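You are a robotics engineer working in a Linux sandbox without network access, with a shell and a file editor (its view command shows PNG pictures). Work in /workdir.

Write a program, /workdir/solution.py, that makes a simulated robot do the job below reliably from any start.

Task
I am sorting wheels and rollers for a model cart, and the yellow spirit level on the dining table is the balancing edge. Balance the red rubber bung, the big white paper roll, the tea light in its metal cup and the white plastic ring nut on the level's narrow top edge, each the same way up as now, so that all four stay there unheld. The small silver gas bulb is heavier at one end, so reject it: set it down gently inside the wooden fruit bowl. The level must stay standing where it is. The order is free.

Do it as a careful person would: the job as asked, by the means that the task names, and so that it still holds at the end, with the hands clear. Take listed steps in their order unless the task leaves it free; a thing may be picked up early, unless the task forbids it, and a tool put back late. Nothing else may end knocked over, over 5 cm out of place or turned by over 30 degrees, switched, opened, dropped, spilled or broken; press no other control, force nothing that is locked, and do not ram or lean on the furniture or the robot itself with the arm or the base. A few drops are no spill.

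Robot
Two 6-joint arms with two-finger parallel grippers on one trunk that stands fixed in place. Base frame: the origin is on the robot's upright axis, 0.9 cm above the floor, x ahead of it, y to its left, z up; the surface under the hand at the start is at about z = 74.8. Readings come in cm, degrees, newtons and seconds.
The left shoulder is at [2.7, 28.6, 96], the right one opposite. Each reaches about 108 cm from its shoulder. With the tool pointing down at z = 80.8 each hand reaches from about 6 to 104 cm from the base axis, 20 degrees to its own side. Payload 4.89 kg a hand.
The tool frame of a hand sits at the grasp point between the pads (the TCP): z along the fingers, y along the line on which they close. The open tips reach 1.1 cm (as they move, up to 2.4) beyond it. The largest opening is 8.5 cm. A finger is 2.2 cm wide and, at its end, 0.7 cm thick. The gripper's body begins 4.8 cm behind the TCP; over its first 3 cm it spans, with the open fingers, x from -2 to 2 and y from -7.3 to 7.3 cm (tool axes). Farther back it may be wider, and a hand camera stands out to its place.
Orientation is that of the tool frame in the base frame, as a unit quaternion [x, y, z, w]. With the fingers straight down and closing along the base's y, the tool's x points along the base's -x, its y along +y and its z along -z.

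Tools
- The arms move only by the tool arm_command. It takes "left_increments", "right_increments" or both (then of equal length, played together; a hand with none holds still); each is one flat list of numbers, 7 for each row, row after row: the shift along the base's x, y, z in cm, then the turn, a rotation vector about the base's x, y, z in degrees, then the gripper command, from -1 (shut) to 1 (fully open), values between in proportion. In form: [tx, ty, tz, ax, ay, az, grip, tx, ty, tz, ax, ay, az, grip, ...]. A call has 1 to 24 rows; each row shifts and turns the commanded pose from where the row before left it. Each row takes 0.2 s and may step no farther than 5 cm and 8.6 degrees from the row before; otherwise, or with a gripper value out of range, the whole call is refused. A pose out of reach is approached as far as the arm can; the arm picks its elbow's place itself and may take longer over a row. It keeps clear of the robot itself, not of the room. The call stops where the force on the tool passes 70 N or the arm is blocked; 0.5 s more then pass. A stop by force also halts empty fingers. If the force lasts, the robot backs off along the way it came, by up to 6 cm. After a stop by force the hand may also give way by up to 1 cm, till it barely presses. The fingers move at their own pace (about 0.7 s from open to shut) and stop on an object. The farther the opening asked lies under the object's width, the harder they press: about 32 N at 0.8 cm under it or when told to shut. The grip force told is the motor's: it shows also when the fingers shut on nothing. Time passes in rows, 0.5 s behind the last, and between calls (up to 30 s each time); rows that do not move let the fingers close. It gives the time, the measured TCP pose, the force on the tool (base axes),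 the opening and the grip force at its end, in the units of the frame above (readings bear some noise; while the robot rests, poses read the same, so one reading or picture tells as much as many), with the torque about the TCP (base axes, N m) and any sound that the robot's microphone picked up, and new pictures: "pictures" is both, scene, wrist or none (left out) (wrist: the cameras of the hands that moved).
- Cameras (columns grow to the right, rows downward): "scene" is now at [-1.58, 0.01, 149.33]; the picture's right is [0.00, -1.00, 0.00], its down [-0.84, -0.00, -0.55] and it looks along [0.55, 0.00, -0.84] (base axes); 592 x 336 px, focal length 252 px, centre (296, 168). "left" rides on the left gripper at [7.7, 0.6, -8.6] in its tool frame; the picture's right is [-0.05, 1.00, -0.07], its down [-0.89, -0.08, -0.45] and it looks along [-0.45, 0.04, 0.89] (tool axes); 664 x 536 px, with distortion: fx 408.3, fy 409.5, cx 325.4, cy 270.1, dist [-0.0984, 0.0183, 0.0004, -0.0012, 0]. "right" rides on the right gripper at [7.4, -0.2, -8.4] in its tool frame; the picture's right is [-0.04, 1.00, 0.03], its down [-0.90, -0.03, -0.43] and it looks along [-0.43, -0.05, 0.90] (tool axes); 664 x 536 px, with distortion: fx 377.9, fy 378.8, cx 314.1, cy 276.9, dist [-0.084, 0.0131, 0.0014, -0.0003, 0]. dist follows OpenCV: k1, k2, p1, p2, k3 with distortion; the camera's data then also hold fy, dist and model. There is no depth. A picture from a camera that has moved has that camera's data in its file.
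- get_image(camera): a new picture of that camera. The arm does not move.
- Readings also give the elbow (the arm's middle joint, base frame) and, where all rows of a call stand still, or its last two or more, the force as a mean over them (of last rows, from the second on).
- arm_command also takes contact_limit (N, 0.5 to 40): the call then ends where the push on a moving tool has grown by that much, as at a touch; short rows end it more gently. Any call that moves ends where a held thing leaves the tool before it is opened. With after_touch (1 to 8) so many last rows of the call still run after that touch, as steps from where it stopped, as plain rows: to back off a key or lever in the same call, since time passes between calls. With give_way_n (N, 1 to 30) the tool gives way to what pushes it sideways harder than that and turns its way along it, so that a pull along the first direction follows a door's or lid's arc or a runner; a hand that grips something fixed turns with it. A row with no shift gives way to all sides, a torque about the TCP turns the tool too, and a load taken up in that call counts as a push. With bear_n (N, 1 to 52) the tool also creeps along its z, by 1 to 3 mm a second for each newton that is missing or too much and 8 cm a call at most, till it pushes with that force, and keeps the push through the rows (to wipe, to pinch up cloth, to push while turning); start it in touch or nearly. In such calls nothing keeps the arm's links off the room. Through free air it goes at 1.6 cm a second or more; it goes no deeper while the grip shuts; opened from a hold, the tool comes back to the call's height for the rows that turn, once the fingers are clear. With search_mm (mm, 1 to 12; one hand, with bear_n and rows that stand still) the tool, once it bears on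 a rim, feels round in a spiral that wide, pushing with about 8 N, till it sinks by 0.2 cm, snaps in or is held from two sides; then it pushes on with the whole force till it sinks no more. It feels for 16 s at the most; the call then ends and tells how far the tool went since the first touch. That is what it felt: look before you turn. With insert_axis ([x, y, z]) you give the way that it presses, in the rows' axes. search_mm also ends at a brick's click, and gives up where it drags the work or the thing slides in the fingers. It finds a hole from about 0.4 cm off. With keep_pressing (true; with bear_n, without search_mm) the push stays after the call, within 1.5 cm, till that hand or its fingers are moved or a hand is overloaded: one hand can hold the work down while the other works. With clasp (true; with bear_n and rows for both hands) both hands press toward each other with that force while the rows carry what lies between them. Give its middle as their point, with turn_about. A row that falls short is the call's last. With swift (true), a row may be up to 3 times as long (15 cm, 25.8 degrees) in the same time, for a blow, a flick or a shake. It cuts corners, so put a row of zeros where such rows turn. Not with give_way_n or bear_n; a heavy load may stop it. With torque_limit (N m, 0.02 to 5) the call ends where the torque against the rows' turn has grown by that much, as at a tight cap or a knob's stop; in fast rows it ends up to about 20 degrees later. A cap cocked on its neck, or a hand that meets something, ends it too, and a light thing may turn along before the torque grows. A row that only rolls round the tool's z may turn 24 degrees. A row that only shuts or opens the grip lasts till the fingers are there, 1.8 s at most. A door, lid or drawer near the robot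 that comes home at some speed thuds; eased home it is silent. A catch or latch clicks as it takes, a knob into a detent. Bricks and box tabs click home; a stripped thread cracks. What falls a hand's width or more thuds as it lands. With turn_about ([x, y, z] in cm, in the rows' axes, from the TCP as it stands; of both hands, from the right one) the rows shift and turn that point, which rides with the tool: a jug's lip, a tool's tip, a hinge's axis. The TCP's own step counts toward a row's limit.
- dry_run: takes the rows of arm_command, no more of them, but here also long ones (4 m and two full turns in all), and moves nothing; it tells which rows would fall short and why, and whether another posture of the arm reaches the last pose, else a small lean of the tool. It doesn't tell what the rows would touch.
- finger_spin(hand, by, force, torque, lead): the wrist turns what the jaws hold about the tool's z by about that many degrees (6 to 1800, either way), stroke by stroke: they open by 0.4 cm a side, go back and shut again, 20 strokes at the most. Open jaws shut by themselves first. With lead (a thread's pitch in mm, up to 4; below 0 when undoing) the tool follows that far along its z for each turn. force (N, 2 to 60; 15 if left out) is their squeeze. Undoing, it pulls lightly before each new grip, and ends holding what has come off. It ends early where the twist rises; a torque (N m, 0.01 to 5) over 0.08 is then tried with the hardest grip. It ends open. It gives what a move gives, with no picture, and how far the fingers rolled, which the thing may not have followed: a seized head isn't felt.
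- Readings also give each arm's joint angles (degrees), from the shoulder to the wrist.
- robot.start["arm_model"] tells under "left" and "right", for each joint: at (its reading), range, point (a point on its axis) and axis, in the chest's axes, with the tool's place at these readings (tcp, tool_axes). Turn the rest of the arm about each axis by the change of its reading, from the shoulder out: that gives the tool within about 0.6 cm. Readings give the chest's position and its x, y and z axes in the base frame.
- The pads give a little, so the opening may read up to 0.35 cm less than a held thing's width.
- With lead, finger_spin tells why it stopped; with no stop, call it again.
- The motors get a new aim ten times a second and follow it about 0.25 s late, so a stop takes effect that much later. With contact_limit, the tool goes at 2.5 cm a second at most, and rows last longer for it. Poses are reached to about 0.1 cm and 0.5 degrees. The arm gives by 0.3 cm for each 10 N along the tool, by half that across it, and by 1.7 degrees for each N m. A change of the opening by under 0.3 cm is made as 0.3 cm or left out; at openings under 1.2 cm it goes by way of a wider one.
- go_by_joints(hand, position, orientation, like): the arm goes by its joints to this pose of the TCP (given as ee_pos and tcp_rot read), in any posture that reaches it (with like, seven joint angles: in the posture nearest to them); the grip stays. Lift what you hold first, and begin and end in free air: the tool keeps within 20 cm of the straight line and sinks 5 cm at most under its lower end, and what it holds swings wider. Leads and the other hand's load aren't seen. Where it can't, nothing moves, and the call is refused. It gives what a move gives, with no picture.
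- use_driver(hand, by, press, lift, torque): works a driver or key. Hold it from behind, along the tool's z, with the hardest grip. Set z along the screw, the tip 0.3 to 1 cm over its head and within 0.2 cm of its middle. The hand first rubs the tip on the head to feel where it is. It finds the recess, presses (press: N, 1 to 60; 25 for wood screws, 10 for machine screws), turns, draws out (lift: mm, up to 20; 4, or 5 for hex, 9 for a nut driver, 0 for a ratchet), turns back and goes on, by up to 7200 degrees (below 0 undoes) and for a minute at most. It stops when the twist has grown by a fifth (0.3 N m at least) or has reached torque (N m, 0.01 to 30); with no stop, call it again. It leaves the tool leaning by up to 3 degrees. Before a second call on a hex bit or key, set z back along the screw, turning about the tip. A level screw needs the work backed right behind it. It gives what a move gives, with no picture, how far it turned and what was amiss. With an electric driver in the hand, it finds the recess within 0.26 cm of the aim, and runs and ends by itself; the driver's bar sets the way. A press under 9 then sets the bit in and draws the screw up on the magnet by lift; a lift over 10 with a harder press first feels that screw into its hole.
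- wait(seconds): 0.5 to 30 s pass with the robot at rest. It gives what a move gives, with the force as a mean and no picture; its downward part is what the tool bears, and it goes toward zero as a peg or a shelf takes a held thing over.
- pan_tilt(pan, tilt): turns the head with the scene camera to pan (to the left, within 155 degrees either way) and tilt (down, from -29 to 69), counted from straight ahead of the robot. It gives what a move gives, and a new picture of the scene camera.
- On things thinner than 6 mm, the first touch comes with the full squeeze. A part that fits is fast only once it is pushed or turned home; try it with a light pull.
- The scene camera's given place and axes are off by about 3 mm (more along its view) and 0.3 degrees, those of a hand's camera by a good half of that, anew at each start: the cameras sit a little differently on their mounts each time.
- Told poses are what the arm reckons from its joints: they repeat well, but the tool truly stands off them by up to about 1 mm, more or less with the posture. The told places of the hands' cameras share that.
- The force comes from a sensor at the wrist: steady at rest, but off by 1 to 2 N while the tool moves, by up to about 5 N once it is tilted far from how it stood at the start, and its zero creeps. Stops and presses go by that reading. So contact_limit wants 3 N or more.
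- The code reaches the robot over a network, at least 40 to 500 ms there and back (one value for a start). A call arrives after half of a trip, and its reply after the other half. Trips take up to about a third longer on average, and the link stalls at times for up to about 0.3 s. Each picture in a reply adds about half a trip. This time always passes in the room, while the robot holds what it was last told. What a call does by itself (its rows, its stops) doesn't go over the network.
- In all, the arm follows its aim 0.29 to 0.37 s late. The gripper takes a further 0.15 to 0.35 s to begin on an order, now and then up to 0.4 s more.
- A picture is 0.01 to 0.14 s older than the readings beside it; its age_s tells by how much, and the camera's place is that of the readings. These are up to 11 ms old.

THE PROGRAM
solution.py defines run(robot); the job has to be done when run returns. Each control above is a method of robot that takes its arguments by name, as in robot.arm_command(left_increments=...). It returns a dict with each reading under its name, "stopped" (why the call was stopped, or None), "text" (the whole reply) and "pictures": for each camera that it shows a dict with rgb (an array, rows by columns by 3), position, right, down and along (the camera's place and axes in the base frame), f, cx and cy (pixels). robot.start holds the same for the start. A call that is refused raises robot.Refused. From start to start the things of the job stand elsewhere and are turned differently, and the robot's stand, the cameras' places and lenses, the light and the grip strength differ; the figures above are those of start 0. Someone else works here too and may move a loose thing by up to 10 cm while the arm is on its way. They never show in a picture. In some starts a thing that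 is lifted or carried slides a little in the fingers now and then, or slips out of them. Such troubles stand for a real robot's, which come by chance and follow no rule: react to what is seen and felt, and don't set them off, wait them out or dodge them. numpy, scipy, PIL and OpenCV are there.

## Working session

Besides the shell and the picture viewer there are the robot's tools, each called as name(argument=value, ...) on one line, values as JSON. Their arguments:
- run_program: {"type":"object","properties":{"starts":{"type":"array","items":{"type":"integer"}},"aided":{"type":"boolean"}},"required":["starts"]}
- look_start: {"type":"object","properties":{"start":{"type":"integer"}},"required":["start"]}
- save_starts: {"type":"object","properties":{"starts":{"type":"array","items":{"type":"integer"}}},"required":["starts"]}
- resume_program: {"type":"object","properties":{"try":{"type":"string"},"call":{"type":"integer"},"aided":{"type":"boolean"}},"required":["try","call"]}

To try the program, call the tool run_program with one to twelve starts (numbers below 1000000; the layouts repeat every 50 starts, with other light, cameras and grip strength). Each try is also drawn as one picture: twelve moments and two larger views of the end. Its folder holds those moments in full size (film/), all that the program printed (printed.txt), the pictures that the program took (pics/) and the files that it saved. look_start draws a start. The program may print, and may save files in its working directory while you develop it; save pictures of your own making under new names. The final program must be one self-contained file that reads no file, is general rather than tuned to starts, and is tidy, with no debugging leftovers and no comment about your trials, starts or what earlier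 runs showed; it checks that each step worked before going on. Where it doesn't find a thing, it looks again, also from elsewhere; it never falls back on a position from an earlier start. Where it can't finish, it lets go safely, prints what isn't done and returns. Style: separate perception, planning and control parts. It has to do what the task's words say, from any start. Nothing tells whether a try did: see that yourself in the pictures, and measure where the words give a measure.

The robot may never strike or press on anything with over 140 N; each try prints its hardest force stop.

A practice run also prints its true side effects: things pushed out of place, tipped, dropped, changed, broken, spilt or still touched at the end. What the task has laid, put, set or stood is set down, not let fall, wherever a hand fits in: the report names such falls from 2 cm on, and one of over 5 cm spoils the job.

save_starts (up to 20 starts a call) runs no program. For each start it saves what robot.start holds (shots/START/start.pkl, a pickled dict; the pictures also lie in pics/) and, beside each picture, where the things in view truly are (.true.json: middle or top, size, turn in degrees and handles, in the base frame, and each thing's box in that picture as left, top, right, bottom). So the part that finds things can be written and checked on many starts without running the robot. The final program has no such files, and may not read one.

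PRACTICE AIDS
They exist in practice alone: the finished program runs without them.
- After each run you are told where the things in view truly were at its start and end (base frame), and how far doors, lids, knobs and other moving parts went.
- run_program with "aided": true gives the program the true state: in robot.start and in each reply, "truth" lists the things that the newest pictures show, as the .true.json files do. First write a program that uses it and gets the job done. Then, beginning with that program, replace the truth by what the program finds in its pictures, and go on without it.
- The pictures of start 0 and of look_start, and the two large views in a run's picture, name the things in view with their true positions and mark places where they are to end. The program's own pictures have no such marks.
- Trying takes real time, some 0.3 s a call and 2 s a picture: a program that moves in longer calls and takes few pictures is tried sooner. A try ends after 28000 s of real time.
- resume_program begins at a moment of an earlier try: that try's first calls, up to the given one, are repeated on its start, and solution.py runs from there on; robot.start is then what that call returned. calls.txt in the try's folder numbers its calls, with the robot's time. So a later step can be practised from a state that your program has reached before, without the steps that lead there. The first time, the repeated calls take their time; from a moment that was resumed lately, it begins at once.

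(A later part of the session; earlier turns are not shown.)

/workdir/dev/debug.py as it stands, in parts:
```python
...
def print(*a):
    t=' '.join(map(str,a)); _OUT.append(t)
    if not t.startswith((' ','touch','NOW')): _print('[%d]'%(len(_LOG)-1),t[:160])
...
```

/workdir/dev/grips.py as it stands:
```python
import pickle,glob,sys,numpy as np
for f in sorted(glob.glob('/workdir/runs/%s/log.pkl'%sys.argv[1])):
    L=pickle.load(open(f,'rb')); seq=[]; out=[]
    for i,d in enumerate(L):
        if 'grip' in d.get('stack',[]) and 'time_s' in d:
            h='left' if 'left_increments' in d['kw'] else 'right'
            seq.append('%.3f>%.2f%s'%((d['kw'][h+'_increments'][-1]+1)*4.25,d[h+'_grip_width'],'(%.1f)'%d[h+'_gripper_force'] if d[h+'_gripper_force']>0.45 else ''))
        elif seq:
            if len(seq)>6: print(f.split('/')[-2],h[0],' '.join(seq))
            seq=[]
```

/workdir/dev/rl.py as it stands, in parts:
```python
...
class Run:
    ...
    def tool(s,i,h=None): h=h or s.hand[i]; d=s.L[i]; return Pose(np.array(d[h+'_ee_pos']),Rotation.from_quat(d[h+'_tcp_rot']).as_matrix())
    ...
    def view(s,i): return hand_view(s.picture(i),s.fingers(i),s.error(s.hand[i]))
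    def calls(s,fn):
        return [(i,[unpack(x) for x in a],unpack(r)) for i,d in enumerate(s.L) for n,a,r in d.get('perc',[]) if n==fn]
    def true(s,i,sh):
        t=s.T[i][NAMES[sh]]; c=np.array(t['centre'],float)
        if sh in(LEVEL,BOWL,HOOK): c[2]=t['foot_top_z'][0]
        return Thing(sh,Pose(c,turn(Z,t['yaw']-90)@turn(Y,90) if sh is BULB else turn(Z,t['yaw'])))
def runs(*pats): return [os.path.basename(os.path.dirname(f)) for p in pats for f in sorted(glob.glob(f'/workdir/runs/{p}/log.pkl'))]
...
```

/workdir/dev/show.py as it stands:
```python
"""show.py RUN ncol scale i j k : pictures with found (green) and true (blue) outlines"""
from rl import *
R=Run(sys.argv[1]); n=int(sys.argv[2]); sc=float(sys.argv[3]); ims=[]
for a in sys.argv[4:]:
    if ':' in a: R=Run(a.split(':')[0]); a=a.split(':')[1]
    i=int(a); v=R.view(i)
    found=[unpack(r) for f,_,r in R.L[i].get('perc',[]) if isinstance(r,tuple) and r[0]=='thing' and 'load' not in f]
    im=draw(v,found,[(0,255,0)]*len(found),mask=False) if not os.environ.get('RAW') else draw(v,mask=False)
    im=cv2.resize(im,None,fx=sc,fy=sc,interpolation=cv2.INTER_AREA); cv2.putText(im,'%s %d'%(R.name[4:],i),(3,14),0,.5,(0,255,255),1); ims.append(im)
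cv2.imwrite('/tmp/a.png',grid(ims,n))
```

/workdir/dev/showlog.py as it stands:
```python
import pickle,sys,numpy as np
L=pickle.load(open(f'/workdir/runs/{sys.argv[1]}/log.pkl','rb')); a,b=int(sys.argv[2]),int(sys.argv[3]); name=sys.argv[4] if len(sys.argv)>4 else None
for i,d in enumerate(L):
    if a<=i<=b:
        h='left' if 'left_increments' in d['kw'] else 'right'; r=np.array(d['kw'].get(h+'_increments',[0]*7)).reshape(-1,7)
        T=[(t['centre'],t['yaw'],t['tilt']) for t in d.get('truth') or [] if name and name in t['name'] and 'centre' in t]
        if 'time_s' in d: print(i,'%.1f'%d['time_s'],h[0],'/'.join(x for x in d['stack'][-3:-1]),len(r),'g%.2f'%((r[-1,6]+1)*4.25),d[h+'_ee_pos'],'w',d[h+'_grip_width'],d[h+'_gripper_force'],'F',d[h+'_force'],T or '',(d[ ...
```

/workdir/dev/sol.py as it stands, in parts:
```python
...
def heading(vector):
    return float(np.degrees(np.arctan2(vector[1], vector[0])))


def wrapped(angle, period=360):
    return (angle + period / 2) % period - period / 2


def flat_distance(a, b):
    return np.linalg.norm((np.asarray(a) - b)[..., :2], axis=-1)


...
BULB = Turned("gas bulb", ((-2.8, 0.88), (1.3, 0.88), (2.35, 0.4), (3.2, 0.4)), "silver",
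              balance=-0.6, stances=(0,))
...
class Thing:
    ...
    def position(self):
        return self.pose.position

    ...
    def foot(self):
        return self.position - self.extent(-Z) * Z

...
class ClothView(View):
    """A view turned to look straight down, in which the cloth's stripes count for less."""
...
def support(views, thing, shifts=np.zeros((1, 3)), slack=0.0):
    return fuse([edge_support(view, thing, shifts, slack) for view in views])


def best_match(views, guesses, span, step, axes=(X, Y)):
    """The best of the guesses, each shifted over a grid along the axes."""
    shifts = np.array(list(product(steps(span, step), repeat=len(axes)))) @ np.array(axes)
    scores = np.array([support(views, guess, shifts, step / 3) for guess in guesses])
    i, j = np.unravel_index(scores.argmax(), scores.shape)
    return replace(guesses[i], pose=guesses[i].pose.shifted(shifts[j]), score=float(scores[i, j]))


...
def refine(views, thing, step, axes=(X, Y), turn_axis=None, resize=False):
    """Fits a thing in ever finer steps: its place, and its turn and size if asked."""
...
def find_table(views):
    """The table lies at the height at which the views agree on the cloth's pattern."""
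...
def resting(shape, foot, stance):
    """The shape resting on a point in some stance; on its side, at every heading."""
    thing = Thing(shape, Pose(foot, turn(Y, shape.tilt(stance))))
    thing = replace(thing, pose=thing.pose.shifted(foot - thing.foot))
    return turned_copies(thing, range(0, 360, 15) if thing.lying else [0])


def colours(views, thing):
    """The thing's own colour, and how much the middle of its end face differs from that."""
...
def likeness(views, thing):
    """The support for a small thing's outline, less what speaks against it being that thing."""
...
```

run_program(starts=[30,35,55,57,58,59,60,61,62,63,67,69], aided=true)

```text
start 30: the program ran to its end; ended at 446 s after 201 calls; force stops 0; side effects: none; picture: runs/015_start30/film.png
truly, at the start (base frame, cm): rubber bung middle [34.5, 8.6, 76.8], turned 128.0 degrees; spirit level middle [71.9, -8.2, 78.0], turned -87.0 degrees; new tag roll middle [44.5, -9.1, 77.6], turned -179.0 degrees; tea light middle [63.8, -5.8, 76.1], turned -27.0 degrees; tap back nut middle [46.1, -36.9, 76.0], turned 53.0 degrees; gas bulb middle [53.7, 20.5, 76.3], turned -69.0 degrees; fruit bowl top [52.7, 49.5, 76.6], turned 64.0 degrees; fruit bowl middle [52.7, 49.5, 93.7], turned 64.0 degrees; comb middle [84.3, 9.5, 75.7], turned -74.0 degrees
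truly, at the end (base frame, cm): rubber bung middle [70.8, 9.9, 82.0], turned -142.0 degrees; spirit level middle [71.9, -8.2, 78.0], turned -87.0 degrees; new tag roll middle [72.2, -14.6, 82.8], turned -175.0 degrees; tea light middle [71.6, -1.8, 81.3], turned 36.0 degrees; tap back nut middle [73.0, -26.3, 81.2], turned 50.0 degrees; gas bulb middle [51.0, 46.0, 77.5], turned -170.0 degrees; fruit bowl top [52.7, 49.5, 76.6], turned 64.0 degrees
[113] Looking again: rubber bung: stopped in row 21 (right hand): the held thing left the tool
[201] Done: the four wheels stand on the level and the bulb lies in the bowl.

start 35: the program ran to its end; ended at 477 s after 203 calls; force stops 0; side effects: none; picture: runs/015_start35/film.png
truly, at the start (base frame, cm): rubber bung middle [40.0, -7.9, 77.3], turned -91.0 degrees; spirit level middle [74.7, -24.3, 78.5], turned -96.0 degrees; new tag roll middle [49.8, -32.7, 78.2], turned 82.0 degrees; tea light middle [46.7, -43.8, 76.7], turned 161.0 degrees; tap back nut middle [38.2, -47.5, 76.5], turned 38.0 degrees; gas bulb middle [54.4, -0.6, 76.8], turned -11.0 degrees; fruit bowl top [78.6, 29.6, 77.1], turned -73.0 degrees; comb middle [88.8, -5.1, 76.2], turned -40.0 degrees; fruit bowl middle [78.6, 29.6, 94.3], turned -73.0 degrees
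truly, at the end (base frame, cm): rubber bung middle [76.7, -6.2, 82.5], turned -88.0 degrees; spirit level middle [74.7, -24.3, 78.5], turned -96.0 degrees; new tag roll middle [75.5, -18.1, 83.4], turned 86.0 degrees; tea light middle [74.1, -30.6, 81.9], turned 125.0 degrees; tap back nut middle [72.7, -42.4, 81.7], turned 62.0 degrees; gas bulb middle [75.0, 29.7, 78.0], turned -110.0 degrees; fruit bowl top [78.6, 29.6, 77.1], turned -73.0 degrees
[30] Looking again: gas bulb: it doesn't rest where and as it did
[203] Done: the four wheels stand on the level and the bulb lies in the bowl.

start 55: the program ran to its end; ended at 351 s after 155 calls; force stops 0; side effects: none; picture: runs/015_start55/film.png
truly, at the start (base frame, cm): rubber bung middle [73.1, 10.2, 77.1], turned 131.0 degrees; spirit level middle [70.9, -20.9, 78.3], turned -96.0 degrees; new tag roll middle [59.9, -2.6, 78.0], turned 86.0 degrees; tea light middle [49.2, -41.6, 76.5], turned 45.0 degrees; tap back nut middle [37.8, -39.6, 76.3], turned 124.0 degrees; gas bulb middle [65.9, 9.7, 76.6], turned 167.0 degrees; fruit bowl top [77.5, 31.4, 76.9], turned -44.0 degrees; fruit bowl middle [77.5, 31.4, 94.1], turned -44.0 degrees; lip balm middle [93.8, -44.3, 77.2], turned -80.0 degrees
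truly, at the end (base frame, cm): rubber bung middle [72.8, -2.9, 82.3], turned 136.0 degrees; spirit level middle [70.9, -20.9, 78.3], turned -96.0 degrees; new tag roll middle [71.4, -14.7, 83.2], turned 91.0 degrees; tea light middle [70.3, -27.2, 81.7], turned 49.0 degrees; tap back nut middle [69.1, -39.0, 81.5], turned -156.0 degrees; gas bulb middle [73.8, 29.5, 77.8], turned 110.0 degrees; fruit bowl top [77.5, 31.4, 76.9], turned -44.0 degrees
[155] Done: the four wheels stand on the level and the bulb lies in the bowl.

start 57: the program ran to its end; ended at 570 s after 234 calls; force stops 0; side effects: none; picture: runs/015_start57/film.png
truly, at the start (base frame, cm): rubber bung middle [37.4, -4.0, 77.1], turned 106.0 degrees; spirit level middle [69.9, -18.1, 78.3], turned 88.0 degrees; new tag roll middle [63.3, -7.2, 77.9], turned -72.0 degrees; tea light middle [56.5, -37.5, 76.4], turned 22.0 degrees; tap back nut middle [53.9, -15.3, 76.3], turned -72.0 degrees; gas bulb middle [48.3, 13.8, 76.6], turned -86.0 degrees; fruit bowl top [72.3, 39.7, 76.9], turned -54.0 degrees; fruit bowl middle [72.3, 39.7, 94.0], turned -54.0 degrees; comb middle [83.6, 7.7, 75.9], turned -40.0 degrees
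truly, at the end (base frame, cm): rubber bung middle [70.6, 0.0, 82.3], turned 105.0 degrees; spirit level middle [69.9, -18.1, 78.3], turned 88.0 degrees; new tag roll middle [70.2, -11.7, 83.1], turned -154.0 degrees; tea light middle [69.3, -36.2, 81.6], turned 19.0 degrees; tap back nut middle [69.7, -24.4, 81.5], turned -104.0 degrees; gas bulb middle [70.6, 36.0, 77.7], turned 150.0 degrees; fruit bowl top [72.3, 39.7, 76.9], turned -54.0 degrees
[57] Looking again: ring nut: stopped in row 5 (left hand): the held thing left the tool
[95] Looking again: ring nut: stopped in row 18 (left hand): the held thing left the tool
[234] Done: the four wheels stand on the level and the bulb lies in the bowl.

start 58: the program ran to its end; ended at 507 s after 225 calls; force stops 0; side effects: none; picture: runs/015_start58/film.png
truly, at the start (base frame, cm): rubber bung middle [67.8, -12.2, 76.7], turned -86.0 degrees; spirit level middle [77.1, -10.1, 77.9], turned -86.0 degrees; new tag roll middle [47.0, -4.1, 77.6], turned -71.0 degrees; tea light middle [72.4, -37.5, 76.1], turned -86.0 degrees; tap back nut middle [66.9, -32.5, 75.9], turned -137.0 degrees; gas bulb middle [56.1, -0.6, 76.2], turned -23.0 degrees; fruit bowl top [55.4, 40.7, 76.5], turned 139.0 degrees; fruit bowl middle [55.4, 40.7, 93.7], turned 139.0 degrees; lip balm middle [97.7, -33.8, 76.8], turned -132.0 degrees; comb middle [89.3, 17.7, 75.6], turned -21.0 degrees
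truly, at the end (base frame, cm): rubber bung middle [76.6, -3.8, 81.9], turned -122.0 degrees; spirit level middle [77.1, -10.1, 77.9], turned -86.0 degrees; new tag roll middle [75.7, 8.2, 82.8], turned -46.0 degrees; tea light middle [77.4, -16.4, 81.3], turned -80.0 degrees; tap back nut middle [78.4, -28.0, 81.1], turned -146.0 degrees; gas bulb middle [53.4, 37.1, 77.4], turned -10.0 degrees; fruit bowl top [55.4, 40.7, 76.5], turned 139.0 degrees
[32] Looking again: gas bulb: it doesn't rest where and as it did
[63] Looking again: gas bulb: it doesn't rest where and as it did
[225] Done: the four wheels stand on the level and the bulb lies in the bowl.

start 59: the program ran to its end; ended at 543 s after 239 calls; force stops 0; side effects: none; picture: runs/015_start59/film.png
truly, at the start (base frame, cm): rubber bung middle [35.4, -0.9, 77.2], turned 140.0 degrees; spirit level middle [64.5, -18.5, 78.4], turned -93.0 degrees; new tag roll middle [46.3, 0.5, 78.1], turned -99.0 degrees; tea light middle [53.0, -17.0, 76.6], turned -80.0 degrees; tap back nut middle [71.9, -41.7, 76.4], turned 2.0 degrees; gas bulb middle [40.2, 31.3, 76.7], turned -151.0 degrees; fruit bowl top [68.7, 34.1, 77.0], turned -72.0 degrees; fruit bowl middle [68.7, 34.1, 94.1], turned -72.0 degrees; comb middle [79.7, 3.9, 76.1], turned -80.0 degrees
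truly, at the end (base frame, cm): rubber bung middle [65.5, -0.3, 82.4], turned 167.0 degrees; spirit level middle [64.5, -18.5, 78.4], turned -93.0 degrees; new tag roll middle [64.1, -24.8, 83.3], turned -102.0 degrees; tea light middle [64.9, -12.0, 81.8], turned -83.0 degrees; tap back nut middle [63.4, -36.7, 81.6], turned -34.0 degrees; gas bulb middle [64.9, 34.1, 77.9], turned 161.0 degrees; fruit bowl top [68.7, 34.1, 77.0], turned -72.0 degrees
[30] Looking again: gas bulb: it doesn't rest where and as it did
[65] Looking again: gas bulb: stopped in row 4 (left hand): the held thing left the tool
[239] Done: the four wheels stand on the level and the bulb lies in the bowl.

start 60: the program ran to its end; ended at 492 s after 208 calls; force stops 0; side effects: none; picture: runs/015_start60/film.png
truly, at the start (base frame, cm): rubber bung middle [46.1, -6.4, 76.2], turned -51.0 degrees; spirit level middle [69.3, -14.4, 77.4], turned -92.0 degrees; new tag roll middle [38.1, 5.1, 77.1], turned 38.0 degrees; tea light middle [36.1, -17.1, 75.6], turned 128.0 degrees; tap back nut middle [71.3, -42.2, 75.4], turned -88.0 degrees; gas bulb middle [50.0, 4.8, 75.7], turned -110.0 degrees; fruit bowl top [55.6, 40.4, 76.0], turned 13.0 degrees; fruit bowl middle [55.6, 40.4, 93.2], turned 13.0 degrees; comb middle [89.9, 10.6, 75.1], turned -71.0 degrees
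truly, at the end (base frame, cm): rubber bung middle [69.5, -8.1, 81.4], turned -48.0 degrees; spirit level middle [69.3, -14.4, 77.4], turned -92.0 degrees; new tag roll middle [69.9, 3.7, 82.3], turned 34.0 degrees; tea light middle [69.0, -20.6, 80.8], turned 126.0 degrees; tap back nut middle [68.6, -32.4, 80.6], turned -91.0 degrees; gas bulb middle [55.4, 36.7, 76.9], turned -10.0 degrees; fruit bowl top [55.6, 40.4, 76.0], turned 13.0 degrees
[54] Looking again: ring nut: it doesn't rest where and as it did
[208] Done: the four wheels stand on the level and the bulb lies in the bowl.

start 61: the program ran to its end; ended at 374 s after 156 calls; force stops 0; side effects: none; picture: runs/015_start61/film.png
truly, at the start (base frame, cm): rubber bung middle [37.7, -2.5, 77.4], turned -73.0 degrees; spirit level middle [68.1, -10.6, 78.6], turned -72.0 degrees; new tag roll middle [51.1, -2.6, 78.3], turned -92.0 degrees; tea light middle [55.3, -11.2, 76.8], turned 146.0 degrees; tap back nut middle [78.7, -35.7, 76.6], turned -91.0 degrees; gas bulb middle [52.0, 14.4, 76.9], turned 92.0 degrees; fruit bowl top [55.7, 36.2, 77.2], turned 81.0 degrees; fruit bowl middle [55.7, 36.2, 94.4], turned 81.0 degrees; comb middle [87.1, 19.9, 76.3], turned 21.0 degrees; lip balm middle [94.5, -27.4, 77.5], turned -62.0 degrees
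truly, at the end (base frame, cm): rubber bung middle [62.6, 6.6, 82.6], turned -124.0 degrees; spirit level middle [68.1, -10.6, 78.6], turned -72.0 degrees; new tag roll middle [70.2, -16.5, 83.5], turned -94.0 degrees; tea light middle [66.1, -4.5, 82.0], turned 144.0 degrees; tap back nut middle [73.7, -27.7, 81.8], turned -93.0 degrees; gas bulb middle [51.6, 36.4, 78.1], turned 90.0 degrees; fruit bowl top [55.7, 36.2, 77.2], turned 81.0 degrees
[156] Done: the four wheels stand on the level and the bulb lies in the bowl.

start 62: the program ran to its end; ended at 390 s after 170 calls; force stops 0; side effects: none; picture: runs/015_start62/film.png
truly, at the start (base frame, cm): rubber bung middle [70.8, 0.3, 77.7], turned -151.0 degrees; spirit level middle [77.6, -1.3, 78.9], turned -85.0 degrees; new tag roll middle [53.5, -12.7, 78.6], turned 150.0 degrees; tea light middle [57.2, 8.5, 77.1], turned 162.0 degrees; tap back nut middle [44.8, -22.7, 76.9], turned 126.0 degrees; gas bulb middle [44.0, 44.0, 77.2], turned 14.0 degrees; fruit bowl top [72.5, 51.0, 77.5], turned -54.0 degrees; fruit bowl middle [72.5, 51.0, 94.6], turned -54.0 degrees
truly, at the end (base frame, cm): rubber bung middle [78.1, -7.5, 82.9], turned -67.0 degrees; spirit level middle [77.6, -1.3, 78.9], turned -85.0 degrees; new tag roll middle [76.1, 16.9, 83.8], turned 154.0 degrees; tea light middle [77.1, 5.1, 82.3], turned 167.0 degrees; tap back nut middle [79.1, -19.2, 82.1], turned 131.0 degrees; gas bulb middle [69.3, 48.7, 78.4], turned -90.0 degrees; fruit bowl top [72.5, 51.0, 77.5], turned -54.0 degrees
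[170] Done: the four wheels stand on the level and the bulb lies in the bowl.

start 63: the program ran to its end; ended at 538 s after 223 calls; force stops 0; side effects: none; picture: runs/015_start63/film.png
truly, at the start (base frame, cm): rubber bung middle [51.2, 5.2, 76.2], turned -167.0 degrees; spirit level middle [77.6, -0.4, 77.4], turned -84.0 degrees; new tag roll middle [69.5, -15.5, 77.0], turned -136.0 degrees; tea light middle [65.7, 10.8, 75.5], turned -68.0 degrees; tap back nut middle [54.6, -0.6, 75.4], turned -83.0 degrees; gas bulb middle [41.0, 8.5, 75.7], turned -101.0 degrees; fruit bowl top [58.7, 44.7, 76.0], turned 102.0 degrees; fruit bowl middle [58.7, 44.7, 93.1], turned 102.0 degrees
truly, at the end (base frame, cm): rubber bung middle [78.3, -6.5, 81.4], turned -171.0 degrees; spirit level middle [77.6, -0.4, 77.4], turned -84.0 degrees; new tag roll middle [79.6, -18.6, 82.2], turned -178.0 degrees; tea light middle [77.0, 6.0, 80.7], turned -73.0 degrees; tap back nut middle [75.8, 17.8, 80.6], turned -84.0 degrees; gas bulb middle [55.2, 42.4, 76.8], turned 130.0 degrees; fruit bowl top [58.7, 44.7, 76.0], turned 102.0 degrees
[56] Looking again: ring nut: stopped in row 2 (left hand): the held thing left the tool
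[86] Looking again: ring nut: it doesn't rest where and as it did
[223] Done: the four wheels stand on the level and the bulb lies in the bowl.

start 67: the program ran to its end; ended at 469 s after 184 calls; force stops 0; side effects: none; picture: runs/015_start67/film.png
truly, at the start (base frame, cm): rubber bung middle [38.2, 18.4, 76.5], turned -61.0 degrees; spirit level middle [65.2, -9.5, 77.7], turned -102.0 degrees; new tag roll middle [32.7, -3.5, 77.3], turned -10.0 degrees; tea light middle [30.6, -14.6, 75.8], turned 79.0 degrees; tap back nut middle [45.8, -21.4, 75.7], turned -10.0 degrees; gas bulb middle [35.1, 27.5, 76.0], turned -17.0 degrees; fruit bowl top [56.1, 45.2, 76.3], turned -100.0 degrees; fruit bowl middle [56.1, 45.2, 93.4], turned -100.0 degrees; lip balm middle [84.4, -43.5, 76.6], turned -94.0 degrees; comb middle [84.8, -0.1, 75.4], turned -34.0 degrees
truly, at the end (base frame, cm): rubber bung middle [69.1, 8.2, 81.7], turned -62.0 degrees; spirit level middle [65.2, -9.5, 77.7], turned -102.0 degrees; new tag roll middle [66.6, -3.4, 82.5], turned -12.0 degrees; tea light middle [61.4, -27.2, 81.0], turned 76.0 degrees; tap back nut middle [64.0, -15.7, 80.9], turned -12.0 degrees; gas bulb middle [56.3, 49.6, 77.2], turned -50.0 degrees; fruit bowl top [56.1, 45.2, 76.3], turned -100.0 degrees
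[98] Looking again: rubber bung: it doesn't rest where and as it did
[184] Done: the four wheels stand on the level and the bulb lies in the bowl.

start 69: the program ran to its end; ended at 347 s after 159 calls; force stops 0; side effects: none; picture: runs/015_start69/film.png
truly, at the start (base frame, cm): rubber bung middle [81.4, 22.1, 77.9], turned 162.0 degrees; spirit level middle [71.7, -8.2, 79.1], turned -85.0 degrees; new tag roll middle [53.9, -22.4, 78.7], turned 70.0 degrees; tea light middle [76.8, -1.7, 77.2], turned 102.0 degrees; tap back nut middle [42.4, -21.3, 77.1], turned 172.0 degrees; gas bulb middle [49.2, 15.1, 77.4], turned -36.0 degrees; fruit bowl top [62.7, 44.7, 77.7], turned 87.0 degrees; fruit bowl middle [62.7, 44.7, 94.8], turned 87.0 degrees; comb middle [89.4, 6.0, 76.8], turned -19.0 degrees
truly, at the end (base frame, cm): rubber bung middle [70.0, 9.8, 83.1], turned 157.0 degrees; spirit level middle [71.7, -8.2, 79.1], turned -85.0 degrees; new tag roll middle [73.2, -26.2, 83.9], turned 66.0 degrees; tea light middle [71.1, -2.0, 82.4], turned -173.0 degrees; tap back nut middle [72.3, -14.7, 82.3], turned 156.0 degrees; gas bulb middle [58.6, 45.1, 78.5], turned -50.0 degrees; fruit bowl top [62.7, 44.7, 77.7], turned 87.0 degrees
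[159] Done: the four wheels stand on the level and the bulb lies in the bowl.
```

```bash
cd /workdir/dev; mkdir -p old/v4; cp p[0-9]_*.py old/v4/; python slips.py '015*'; python grips.py '015*' 2>&1 | tail -15; grep -h clutter /workdir/runs/015*/out.txt | awk '{print NF-1}' | sort -n | uniq -c; grep -B2 -A3 "doesn't rest" /workdir/runs/015_start{58,63}/out.txt | cut -c1-200
```

```text
015_start30 113 rubber bung travel from h1.2 hand to h10.9 rows 23 in row 21 -> h0.0 tilt 0 moved 30
015_start57 57 tap back nut travel from h1.1 hand to h3.7 rows 23 in row 5  -> h0.0 tilt 0 moved 2
015_start57 95 tap back nut travel from h1.1 hand to h7.7 rows 22 in row 18 -> h0.0 tilt 0 moved 16
015_start59 65 gas bulb go from h-0.4 hand to h4.1 rows 4 in row 4  -> h0.0 tilt 90 moved 0
     slide 015_start59 171 rubber bung travel -0.3 tilt 1
     slide 015_start60 160 rubber bung travel -1.2 tilt 0
015_start63 56 tap back nut go from h0.0 hand to h2.7 rows 4 in row 2  -> h0.0 tilt 0 moved 0
     slide 015_start69 111 rubber bung travel -0.8 tilt 2
015_start30 l 4.720>4.72 4.350>4.32 3.970>3.92 4.305>4.32 3.925>3.92 4.260>4.24 3.880>3.84 4.215>4.24 3.835>3.84 4.170>4.12 3.790>3.84 4.125>4.12 3.745>3.76(0.6) 3.745>3.76(0.5) 3.745>3.76 3.745>3.76 3.745>3.76(0.6) 3.745>3.76 4.080>4.04 3.700>3.76 4.035>4.04 3.655>3.76(3.0)
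015_start35 r 4.720>4.77 4.350>4.37 3.970>3.97(0.5) 3.970>3.97 3.970>3.97 3.970>3.97 3.970>3.97 3.970>3.97 4.305>4.25 3.925>3.97(0.6) 3.925>3.97 3.925>3.97 3.925>3.97 3.925>3.97(0.6) 3.925>3.97 4.260>4.25 3.880>3.84 4.215>4.28 3.835>3.88 3.835>3.88 3.835>3.88 3.835>3.88 3.835>3.88 3.835>3.88 4.170>4.15 3.790>3.75 3.790>3.75 3.790>3.75 3.790>3.75 3.790>3.75 3.790>3.75 4.125>4.15 3.745>3.75 4.080>4.09 3.700>3.72(2.8)
015_start55 r 4.720>4.74 4.350>4.40 3.970>4.00 4.305>4.33 3.925>3.92 4.260>4.33 3.880>3.92 4.215>4.22 3.835>3.81 4.170>4.22 3.790>3.81 4.125>4.11 3.745>3.77(1.0) 3.745>3.77(1.4) 3.745>3.77(1.4) 3.745>3.77(1.1) 3.745>3.77(1.4) 3.745>3.77(1.4)
015_start57 r 4.720>4.72 4.350>4.33 3.970>4.02 4.305>4.33 3.925>3.94 4.260>4.33 3.880>3.94 4.215>4.21 3.835>3.78 4.170>4.21 3.790>3.78 4.125>4.13 3.745>3.74(0.6) 3.745>3.74(1.5) 3.745>3.74(1.1) 3.745>3.74(0.8) 3.745>3.74(1.6) 3.745>3.74(1.0)
015_start58 r 4.720>4.71 4.350>4.31 3.970>4.00 4.305>4.31 3.925>3.91 4.260>4.31 3.880>3.91 4.215>4.19 3.835>3.81 4.170>4.19 3.790>3.81 4.125>4.12 3.745>3.75(0.5) 3.745>3.75(0.7) 3.745>3.75 3.745>3.75(0.6) 3.745>3.75 3.745>3.75(0.6) 4.080>4.15 3.700>3.75 4.035>4.03 3.655>3.72(2.2)
015_start59 l 4.720>4.72 4.350>4.32 3.970>3.92 4.305>4.32 3.925>3.92 4.260>4.24 3.880>3.92 4.215>4.24 3.835>3.84 4.170>4.24 3.790>3.84 3.790>3.84 3.790>3.84 3.790>3.84 3.790>3.84 3.790>3.84 4.125>4.13 3.745>3.71(1.1) 3.745>3.71 3.745>3.71 3.745>3.71 3.745>3.71(0.9) 3.745>3.71(0.6) 4.080>4.13 3.700>3.71 3.700>3.71 3.700>3.71 3.700>3.71 3.700>3.71 3.700>3.71 4.035>4.03 3.655>3.71(3.5)
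015_start60 r 4.720>4.72 4.350>4.32 3.970>4.03 4.305>4.32 3.925>3.92 4.260>4.25 3.880>3.92 4.215>4.25 3.835>3.85 4.170>4.25 3.790>3.85 4.125>4.10 3.745>3.74(0.5) 3.745>3.74(0.9) 3.745>3.74(0.8) 3.745>3.74 3.745>3.74(0.6) 3.745>3.74 4.080>4.03 3.700>3.74 3.700>3.74(0.7) 3.700>3.74 3.700>3.74 3.700>3.74 3.700>3.74 4.035>4.03 3.655>3.74(1.5) 3.655>3.74(1.8) 3.655>3.74(1.3) 3.655>3.74(1.5) 3.655>3.74(1.2) 3.655>3.74(1.7)
015_start61 l 4.720>4.73 4.350>4.32 3.970>3.91 4.305>4.32 3.925>3.91 4.260>4.25 3.880>3.91 4.215>4.25 3.835>3.84 4.170>4.25 3.790>3.84 4.125>4.11 3.745>3.77(1.0) 3.745>3.77(1.2) 3.745>3.77 3.745>3.77(1.1) 3.745>3.77(0.9) 3.745>3.77(0.6)
015_start62 l 4.720>4.72 4.350>4.32 3.970>3.93 3.970>3.93 3.970>3.93 3.970>3.93 3.970>3.96(1.0) 3.970>3.93 4.305>4.32 3.925>3.93 4.260>4.22(0.9) 3.880>3.83 3.880>3.83 3.880>3.83 3.880>3.83 3.880>3.83(0.7) 3.880>3.83 4.215>4.22 3.835>3.83 4.170>4.16 3.790>3.76 3.790>3.76 3.790>3.76 3.790>3.76 3.790>3.76 3.790>3.76 4.125>4.16 3.745>3.76 4.080>4.03 3.700>3.73(3.5)
015_start63 l 4.720>4.68 4.350>4.40 3.970>4.00 4.305>4.28 3.925>4.00 4.260>4.28 3.880>3.88 4.215>4.20 3.835>3.88 4.170>4.20 3.790>3.79 4.125>4.20 3.745>3.79 4.080>4.07 3.700>3.77(2.4)
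015_start67 r 4.720>4.71 4.350>4.32 3.970>4.05 4.305>4.32 3.925>3.91 4.260>4.21 3.880>3.91 4.215>4.23 3.835>3.84 4.170>4.23 3.790>3.80 4.125>4.12 3.745>3.75(1.9) 3.745>3.75(1.6) 3.745>3.75(2.0) 3.745>3.75(1.6) 3.745>3.75(1.7) 3.745>3.75(2.1)
015_start69 r 4.720>4.68 4.350>4.40 3.970>4.00 3.970>4.00 3.970>4.00 3.970>4.00 3.970>4.00 3.970>4.00 4.305>4.28 3.925>3.88 4.260>4.28 3.880>3.88 4.215>4.20 3.835>3.88 4.170>4.16 3.790>3.77 4.125>4.16 3.745>3.79 4.080>4.07 3.700>3.77(2.1)
      2 15
      6 16
      6 17
      7 18
      4 19
      4 20
      4 21
      2 22
      1 24
/workdir/runs/015_start58/out.txt-  [30] track: gas bulb e[ 0.03 -0.02  0.13] a1 sc0.66 tilt 90/0 (0.1s)
/workdir/runs/015_start58/out.txt-  [32] track: None (0.1s)
/workdir/runs/015_start58/out.txt:Looking again: gas bulb: it doesn't rest where and as it did
/workdir/runs/015_start58/out.txt-  [34] plan_path: free n18 z  (0.0s)
/workdir/runs/015_start58/out.txt-  [53] find_table: 75.45 vs [75.3, 80.5] (0.5s)
/workdir/runs/015_start58/out.txt-  [53] find_level: spirit level e[0.08 0.07 0.15] a0.3 sc0.89 tilt 0/0 (0.4s)
--
/workdir/runs/015_start58/out.txt-  [61] track: gas bulb e[-0.11 -0.26  0.13] a-1 sc0.64 tilt 90/0 (0.1s)
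/workdir/runs/015_start58/out.txt-  [63] track: None (0.1s)
/workdir/runs/015_start58/out.txt:Looking again: gas bulb: it doesn't rest where and as it did
/workdir/runs/015_start58/out.txt-  [65] plan_path: free n18 z  (0.0s)
/workdir/runs/015_start58/out.txt-  [84] find_table: 75.50 vs [75.3, 80.5] (0.6s)
/workdir/runs/015_start58/out.txt-  [84] find_level: spirit level e[0.08 0.04 0.2 ] a0.3 sc0.89 tilt 0/0 (0.4s)
--
/workdir/runs/015_start63/out.txt-  [84] track: ring nut e[-0.05 -0.05 -0.25]  sc0.91 tilt 0/0 (0.1s)
/workdir/runs/015_start63/out.txt-  [86] track: None (0.2s)
/workdir/runs/015_start63/out.txt:Looking again: ring nut: it doesn't rest where and as it did
/workdir/runs/015_start63/out.txt-  [88] plan_path: free n18 z  (0.0s)
/workdir/runs/015_start63/out.txt-  [107] find_table: 74.55 vs [74.8, 80.0] (0.5s)
/workdir/runs/015_start63/out.txt-  [107] find_level: spirit level e[ 0.04  0.05 -0.25] a-0.1 sc0.87 tilt 0/0 (0.5s)
```

```bash
cd /workdir/dev; python showlog.py 015_start58 28 34 bulb | cut -c1-220; python showlog.py 015_start58 59 65 bulb | cut -c1-220;  python showlog.py 015_start58 88 96 bulb | cut -c1-220; python showlog.py 015_start63 50 58 nut | cut -c1-250; python showlog.py 015_start63 82 88 nut | cut -c1-220; grep clutter /workdir/runs/015_start{58,63,61}/out.txt; python show.py 015_start58 3 0.7 30 32 61 63 015_start63:84 86
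```

```text
28 65.4 l go/move 6 g8.50 [36.04, 44.95, 121.94] w 8.53 0.1 F [0.0, -0.5, 0.0] [([56.1, -0.6, 76.2], -23.0, 0)] 
29 69.7 r travel/move 17 g4.16 [56.32, -0.29, 89.36] w 4.25 0.0 F [0.1, -0.2, -0.4] [([56.1, -0.6, 76.2], -23.0, 0)] 
30 70.7 r find_again/look 1 g4.16 [56.35, -0.32, 89.39] w 4.25 0.1 F [0.2, -0.5, -0.3] [([56.1, -0.6, 76.2], -23.0, 0)] 
31 75.8 r transfer/reach_around 21 g4.16 [56.18, -0.33, 80.98] w 4.25 0.1 F [-0.2, -0.5, 0.1] [([56.1, -0.6, 76.2], -23.0, 0)] 
32 76.8 r find_again/look 1 g4.16 [56.19, -0.33, 80.99] w 4.25 0.0 F [-0.2, -0.5, 0.0] [([56.1, -0.6, 76.2], -23.0, 0)] 
33 79.0 r release/set_opening 4 g5.65 [56.19, -0.33, 80.99] w 5.64 0.1 F [-0.3, -0.5, -0.1] [([56.1, -0.6, 76.2], -23.0, 0)] 
34 82.3 r recover/back_off 13 g5.65 [56.17, -0.32, 85.94] w 5.64 0.2 F [0.5, -0.6, -0.6] [([56.1, -0.6, 76.2], -23.0, 0)] 
59 140.0 l go/move 6 g8.50 [35.97, 44.95, 121.9] w 8.53 0.1 F [0.0, 0.1, -0.1] [([56.1, -0.6, 76.2], -23.0, 0)] 
60 144.4 r travel/move 17 g4.16 [56.39, -0.49, 89.15] w 4.19 0.1 F [-0.2, -0.2, -0.7] [([56.1, -0.6, 76.2], -23.0, 0)] 
61 145.3 r find_again/look 1 g4.16 [56.43, -0.52, 89.19] w 4.19 0.1 F [-0.2, -0.3, -0.8] [([56.1, -0.6, 76.2], -23.0, 0)] 
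62 150.5 r transfer/reach_around 21 g4.16 [56.0, -0.71, 80.96] w 4.19 0.1 F [0.0, -0.8, 0.0] [([56.1, -0.6, 76.2], -23.0, 0)] 
63 151.5 r find_again/look 1 g4.16 [56.01, -0.71, 80.98] w 4.19 0.0 F [-0.2, -0.7, 0.2] [([56.1, -0.6, 76.2], -23.0, 0)] 
64 153.6 r release/set_opening 4 g5.59 [56.01, -0.71, 80.98] w 5.61 0.1 F [-0.1, -0.7, 0.0] [([56.1, -0.6, 76.2], -23.0, 0)] 
65 157.0 r recover/back_off 13 g5.59 [56.0, -0.72, 85.94] w 5.61 0.1 F [-0.3, -0.2, -0.8] [([56.1, -0.6, 76.2], -23.0, 0)] 
88 200.4 l look_into/look 1 g8.50 [56.02, 45.33, 122.71] w 8.53 0.1 F [0.1, 0.0, -0.4] [([56.1, -0.6, 76.2], -23.0, 0)] 
89 209.8 l go/move 1 g8.50 [56.02, 45.32, 122.71] w 8.53 0.1 F [0.2, -0.1, -0.5] [([56.1, -0.6, 76.2], -23.0, 0)] 
90 211.8 l go/move 6 g8.50 [36.0, 44.98, 121.96] w 8.53 0.0 F [0.0, -0.4, -0.2] [([56.1, -0.6, 76.2], -23.0, 0)] 
91 215.4 r travel/move 14 g6.16 [66.9, -32.41, 89.09] w 6.2 0.0 F [0.2, -0.8, -0.1] [([56.1, -0.6, 76.2], -23.0, 0)] 
92 216.3 r find_again/look 1 g6.16 [66.91, -32.46, 89.1] w 6.2 0.1 F [0.0, -0.3, 0.1] [([56.1, -0.6, 76.2], -23.0, 0)] 
93 221.8 r transfer/reach_around 23 g6.16 [66.92, -32.47, 80.36] w 6.2 0.1 F [-0.2, -0.2, -0.2] [([56.1, -0.6, 76.2], -23.0, 0)] 
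94 222.8 r find_again/look 1 g6.16 [66.93, -32.47, 80.36] w 6.2 0.1 F [-0.3, 0.0, 0.1] [([56.1, -0.6, 76.2], -23.0, 0)] 
95 224.9 r transfer/reach_around 6 g6.16 [66.86, -32.59, 78.07] w 6.2 0.2 F [-0.2, -0.2, 0.2] [([56.1, -0.6, 76.2], -23.0, 0)] 
96 226.9 r grip/set_opening 4 g4.76 [66.86, -32.59, 78.07] w 4.8 0.1 F [-0.3, -0.2, 0.2] [([56.1, -0.6, 76.2], -23.0, 0)] 
50 127.5 l transfer/reach_around 6 g6.16 [54.58, -0.69, 77.1] w 6.16 0.1 F [-0.2, -1.1, 0.6] [([54.6, -0.6, 75.4], -83.0, 0)] 
51 129.5 l grip/set_opening 4 g4.76 [54.58, -0.69, 77.11] w 4.76 0.0 F [-0.1, -0.3, 0.4] [([54.6, -0.6, 75.4], -83.0, 0)] 
52 131.4 l grip/set_opening 4 g4.14 [54.58, -0.69, 77.11] w 4.16 0.1 F [-0.2, -0.3, 0.5] [([54.6, -0.6, 75.4], -83.0, 0)] 
53 133.1 l grip/set_opening 4 g3.82 [54.58, -0.69, 77.11] w 3.84 0.1 F [-0.3, -0.6, 0.5] [([54.6, -0.6, 75.4], -83.0, 0)] 
54 134.7 l grip/set_opening 4 g3.50 [54.58, -0.69, 77.11] w 3.56 0.1 F [-0.2, -0.6, 0.4] [([54.6, -0.6, 75.4], -83.0, 0)] 
55 136.4 l grip/set_opening 4 g3.18 [54.58, -0.69, 77.13] w 3.28 51.1 F [-0.3, -0.3, 0.7] [([54.6, -0.6, 75.4], -80.0, 0)] 
56 137.2 l go/move 4 g3.18 [54.56, -0.71, 77.46] w 3.32 1.8 F [-0.2, -0.3, -0.3] [([54.6, -0.6, 75.4], -80.0, 0)] stopped in row 2 (left hand): the held thing left the tool; the commanded pose is now the measured one
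57 138.3 l check_load/look 1 g3.18 [54.56, -0.71, 77.45] w 3.32 2.0 F [0.0, -0.6, -0.4] [([54.6, -0.6, 75.4], -80.0, 0)] 
58 140.5 l release/set_opening 4 g4.72 [54.56, -0.71, 77.45] w 4.68 0.1 F [-0.2, -0.7, -0.2] [([54.6, -0.6, 75.4], -80.0, 0)] 
82 190.8 l look_into/look 1 g8.50 [59.0, 49.92, 122.64] w 8.48 0.0 F [-0.8, -0.2, 0.0] [([54.6, -0.6, 75.4], -80.0, 0)] 
83 207.6 l travel/move 19 g6.16 [54.55, -0.79, 88.1] w 6.2 0.0 F [-0.3, -0.1, 0.0] [([54.6, -0.6, 75.4], -80.0, 0)] 
84 208.6 l find_again/look 1 g6.16 [54.61, -0.81, 88.09] w 6.2 0.1 F [-0.3, -0.2, -0.3] [([54.6, -0.6, 75.4], -80.0, 0)] 
85 214.1 l transfer/reach_around 22 g6.16 [54.59, -0.61, 79.31] w 6.2 0.0 F [-0.6, -0.2, 0.0] [([56.3, -6.1, 75.4], -79.0, 0)] 
86 215.2 l find_again/look 1 g6.16 [54.6, -0.61, 79.32] w 6.2 0.1 F [-0.6, -0.1, 0.2] [([56.3, -6.1, 75.4], -79.0, 0)] 
87 217.5 l release/set_opening 4 g7.60 [54.6, -0.61, 79.32] w 7.6 0.0 F [-0.6, -0.1, 0.1] [([56.3, -6.1, 75.4], -79.0, 0)] 
88 221.1 l recover/back_off 13 g7.60 [54.6, -0.61, 84.25] w 7.6 0.1 F [-0.7, -0.2, -0.7] [([56.3, -6.1, 75.4], -79.0, 0)] 
/workdir/runs/015_start58/out.txt:      clutter 82,20 97,14 68,-58 72,67 49,20 66,-23 57,61 86,-0 51,62 74,43 98,-33 38,42 71,26 66,65 65,72 (11.2s)
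/workdir/runs/015_start58/out.txt:      clutter 82,20 97,14 68,-58 72,67 48,20 66,-23 57,61 98,-33 86,0 74,42 38,42 51,62 67,65 45,58 (8.2s)
/workdir/runs/015_start58/out.txt:      clutter 82,20 97,14 68,-58 72,67 49,20 66,-23 57,61 86,0 98,-33 74,42 51,62 38,42 71,26 45,58 66,65 (12.7s)
/workdir/runs/015_start58/out.txt:      clutter 82,20 97,14 68,-58 82,6 81,2 72,67 66,-22 49,20 57,61 98,-34 74,43 82,-4 51,61 66,65 70,27 45,58 65,72 38,42 68,52 (7.3s)
/workdir/runs/015_start63/out.txt:      clutter 98,30 85,20 70,78 67,64 66,-42 102,-23 85,10 58,19 104,-28 101,-32 49,28 58,66 64,74 70,30 61,-10 (11.9s)
/workdir/runs/015_start63/out.txt:      clutter 98,30 86,20 70,78 67,64 64,-40 102,-23 85,10 104,-29 102,-32 48,28 58,66 58,19 64,74 62,-10 70,30 63,68 53,64 (15.2s)
/workdir/runs/015_start63/out.txt:      clutter 98,30 86,20 67,64 70,78 65,-42 102,-23 85,10 104,-28 102,-32 49,28 58,66 60,18 64,74 70,30 67,29 (12.4s)
/workdir/runs/015_start63/out.txt:      clutter 98,30 86,20 67,64 85,-23 70,78 66,-13 86,-19 65,-40 83,8 102,-23 104,-28 80,20 102,-32 48,28 61,-10 60,18 58,66 64,74 70,30 84,-6 53,64 (7.3s)
/workdir/runs/015_start61/out.txt:      clutter 94,23 79,17 61,-54 32,-2 71,70 104,-30 60,-20 56,-46 81,2 68,48 62,56 86,-46 84,-16 40,28 65,68 81,42 (8.0s)
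/workdir/runs/015_start61/out.txt:      clutter 94,23 79,17 61,-54 71,70 60,-20 104,-30 81,2 68,48 56,-46 62,56 54,11 86,-16 85,-46 40,28 71,-6 81,43 55,-17 66,67 (8.3s)
```

View /tmp/a.png

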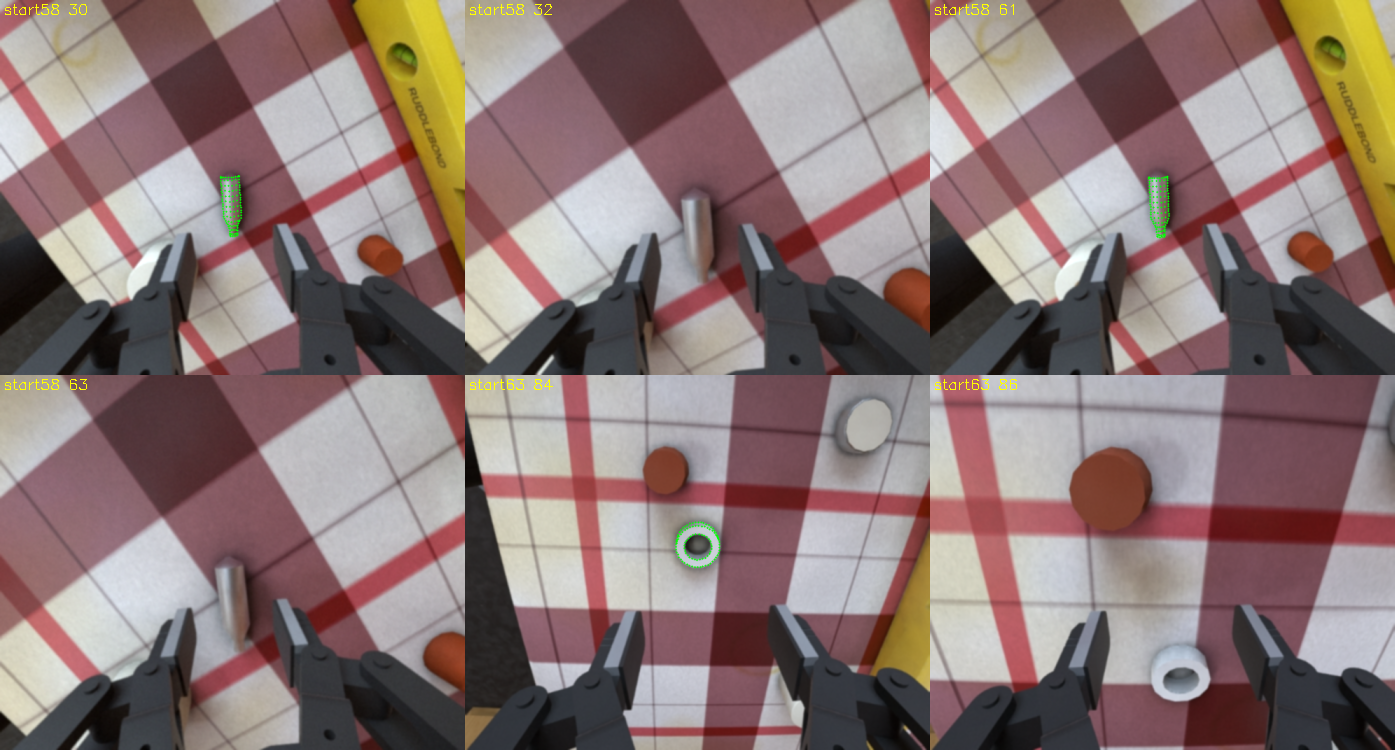

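```bash
cd /workdir/dev; cat > t_bulb3.py <<'E'
from rl import *
def one(name):
    R=Run(name); out=[]
    ft=R.calls('find_table'); 
    views=[R.view(i) for i in list(R.files)[:8]]; table=find_table(views); del views
    for i,a,r in R.calls('track'):
        t=a[2]
        if t.shape is not BULB: continue
        tr=R.true(i,BULB); d=flat_distance(tr.position,t.position)
        v=[ClothView(R.view(i),table)]
        th=best_match(v,resting(BULB,t.foot,0),1.4,.35); th=refine(v,th,.16,turn_axis=Z)
        *c,con=colours(v,th); ro=support(v,th,np.outer((-1,1),th.axis)*BULB.length).max()
        out.append('%s %d moved %.1f z%.1f err %.2f a%4.0f score %.2f runs %.2f tint %.2f con %.2f like %.2f'%(name,i,d,R.tool(i).position[2]-t.foot[2],flat_distance(th.position,tr.position),wrapped(heading(th.axis)-heading(tr.axis)),th.score,ro,np.ptp(c),con,likeness(v,th)))
    return out
if __name__=='__main__':
    from multiprocessing import Pool
    O=sum(Pool(2).map(one,runs(*sys.argv[1:])),[])
    O.sort(key=lambda s:float(s.split()[-1]))
    print(len(O)); print('\n'.join(O[:45]))
E
time python t_bulb3.py '013*' '014*' '015*'
```

```text
116
015_start35 30 moved 7.3 z5.5 err 9.33 a  27 score 0.14 runs 0.07 tint 0.31 con 0.01 like 0.10
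015_start59 30 moved 8.6 z5.6 err 9.83 a 150 score 0.16 runs 0.10 tint 0.06 con 0.01 like 0.16
013_start24 30 moved 5.1 z5.6 err 3.86 a-167 score 0.31 runs 0.20 tint 0.32 con 0.03 like 0.24
015_start58 63 moved 0.3 z5.5 err 0.30 a  -3 score 0.53 runs 0.04 tint 0.37 con 0.03 like 0.48
015_start58 32 moved 0.0 z5.5 err 0.35 a  -2 score 0.55 runs 0.04 tint 0.37 con 0.03 like 0.50
013_start28 30 moved 0.1 z5.6 err 0.20 a  -1 score 0.58 runs 0.06 tint 0.47 con 0.04 like 0.51
015_start58 185 moved 0.4 z5.6 err 0.30 a   0 score 0.57 runs 0.03 tint 0.37 con 0.03 like 0.52
015_start62 30 moved 0.8 z5.7 err 0.23 a   2 score 0.56 runs 0.08 tint 0.20 con 0.03 like 0.54
013_start28 28 moved 0.1 z13.8 err 0.14 a  -0 score 0.61 runs 0.09 tint 0.34 con 0.02 like 0.57
014_start53 31 moved 0.2 z5.7 err 0.47 a  -8 score 0.58 runs 0.06 tint 0.16 con 0.06 like 0.57
015_start67 30 moved 0.4 z5.6 err 0.35 a  -1 score 0.57 runs 0.14 tint 0.05 con 0.06 like 0.57
013_start31 46 moved 0.2 z14.6 err 0.34 a  -0 score 0.69 runs 0.32 tint 0.22 con 0.01 like 0.58
014_start27 32 moved 0.2 z5.6 err 0.24 a   0 score 0.61 runs 0.11 tint 0.29 con 0.03 like 0.58
013_start32 30 moved 0.2 z5.6 err 0.21 a   0 score 0.62 runs 0.05 tint 0.24 con 0.02 like 0.59
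015_start62 28 moved 0.1 z13.8 err 0.84 a-179 score 0.59 runs 0.11 tint 0.07 con 0.02 like 0.59
015_start58 183 moved 0.2 z13.8 err 0.43 a  -1 score 0.65 runs 0.04 tint 0.35 con 0.03 like 0.60
015_start67 28 moved 0.3 z13.8 err 0.39 a   1 score 0.60 runs 0.10 tint 0.05 con 0.01 like 0.60
013_start29 30 moved 0.3 z5.7 err 0.27 a  -0 score 0.61 runs 0.03 tint 0.12 con 0.04 like 0.61
013_start31 32 moved 0.1 z5.7 err 0.09 a   0 score 0.62 runs 0.10 tint 0.07 con 0.02 like 0.62
013_start34 31 moved 0.4 z5.6 err 0.16 a  -0 score 0.63 runs 0.10 tint 0.05 con 0.01 like 0.63
014_start37 30 moved 0.1 z5.6 err 0.09 a  -1 score 0.63 runs 0.05 tint 0.06 con 0.05 like 0.63
015_start58 61 moved 0.2 z13.7 err 0.05 a   1 score 0.63 runs 0.03 tint 0.11 con 0.03 like 0.63
015_start59 28 moved 0.3 z13.8 err 0.33 a  -1 score 0.63 runs 0.06 tint 0.09 con 0.02 like 0.63
013_start24 59 moved 0.1 z5.6 err 0.10 a   1 score 0.70 runs 0.04 tint 0.06 con 0.19 like 0.64
013_start32 28 moved 0.1 z13.8 err 0.19 a   0 score 0.65 runs 0.07 tint 0.18 con 0.02 like 0.64
014_start37 71 moved 0.0 z5.5 err 0.15 a 177 score 0.69 runs 0.10 tint 0.13 con 0.16 like 0.65
015_start35 28 moved 0.3 z13.9 err 0.21 a  -1 score 0.65 runs 0.05 tint 0.05 con 0.03 like 0.65
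015_start35 59 moved 0.4 z5.7 err 0.21 a  -0 score 0.65 runs 0.05 tint 0.09 con 0.06 like 0.65
015_start60 32 moved 0.2 z5.7 err 0.19 a  -0 score 0.65 runs 0.05 tint 0.12 con 0.06 like 0.65
015_start69 30 moved 0.3 z5.6 err 0.14 a   1 score 0.65 runs 0.06 tint 0.08 con 0.06 like 0.65
013_start34 29 moved 0.3 z13.8 err 0.38 a  -3 score 0.66 runs 0.08 tint 0.08 con 0.01 like 0.66
014_start30 30 moved 0.0 z5.7 err 0.10 a  -0 score 0.66 runs 0.13 tint 0.11 con 0.02 like 0.66
015_start58 30 moved 0.3 z13.9 err 0.04 a   0 score 0.66 runs 0.03 tint 0.08 con 0.03 like 0.66
015_start61 30 moved 0.2 z5.6 err 0.16 a   0 score 0.71 runs 0.05 tint 0.37 con 0.02 like 0.66
015_start61 44 moved 0.3 z14.4 err 0.16 a   1 score 0.70 runs 0.06 tint 0.31 con 0.02 like 0.66
014_start50 30 moved 0.1 z5.7 err 0.12 a   1 score 0.67 runs 0.06 tint 0.05 con 0.07 like 0.67
014_start56 30 moved 0.1 z5.5 err 0.04 a   1 score 0.67 runs 0.03 tint 0.05 con 0.06 like 0.67
013_start25 79 moved 0.3 z5.7 err 0.24 a   0 score 0.68 runs 0.09 tint 0.12 con 0.00 like 0.68
014_start27 30 moved 0.1 z13.8 err 0.18 a  -1 score 0.69 runs 0.11 tint 0.15 con 0.03 like 0.68
014_start54 28 moved 0.3 z13.9 err 0.51 a   5 score 0.68 runs 0.11 tint 0.03 con 0.08 like 0.68
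014_start54 30 moved 0.5 z5.6 err 0.31 a   1 score 0.69 runs 0.11 tint 0.16 con 0.08 like 0.68
015_start59 59 moved 0.0 z5.6 err 0.04 a  -0 score 0.70 runs 0.08 tint 0.14 con 0.11 like 0.68
013_start31 30 moved 0.1 z13.8 err 0.05 a  -0 score 0.69 runs 0.10 tint 0.06 con 0.03 like 0.69
014_start52 28 moved 0.0 z13.9 err 0.15 a  -1 score 0.69 runs 0.14 tint 0.07 con 0.02 like 0.69
015_start35 57 moved 0.7 z13.9 err 0.40 a  -0 score 0.69 runs 0.08 tint 0.14 con 0.03 like 0.69
real	0m30.622s
user	0m51.445s
sys	0m3.629s
```

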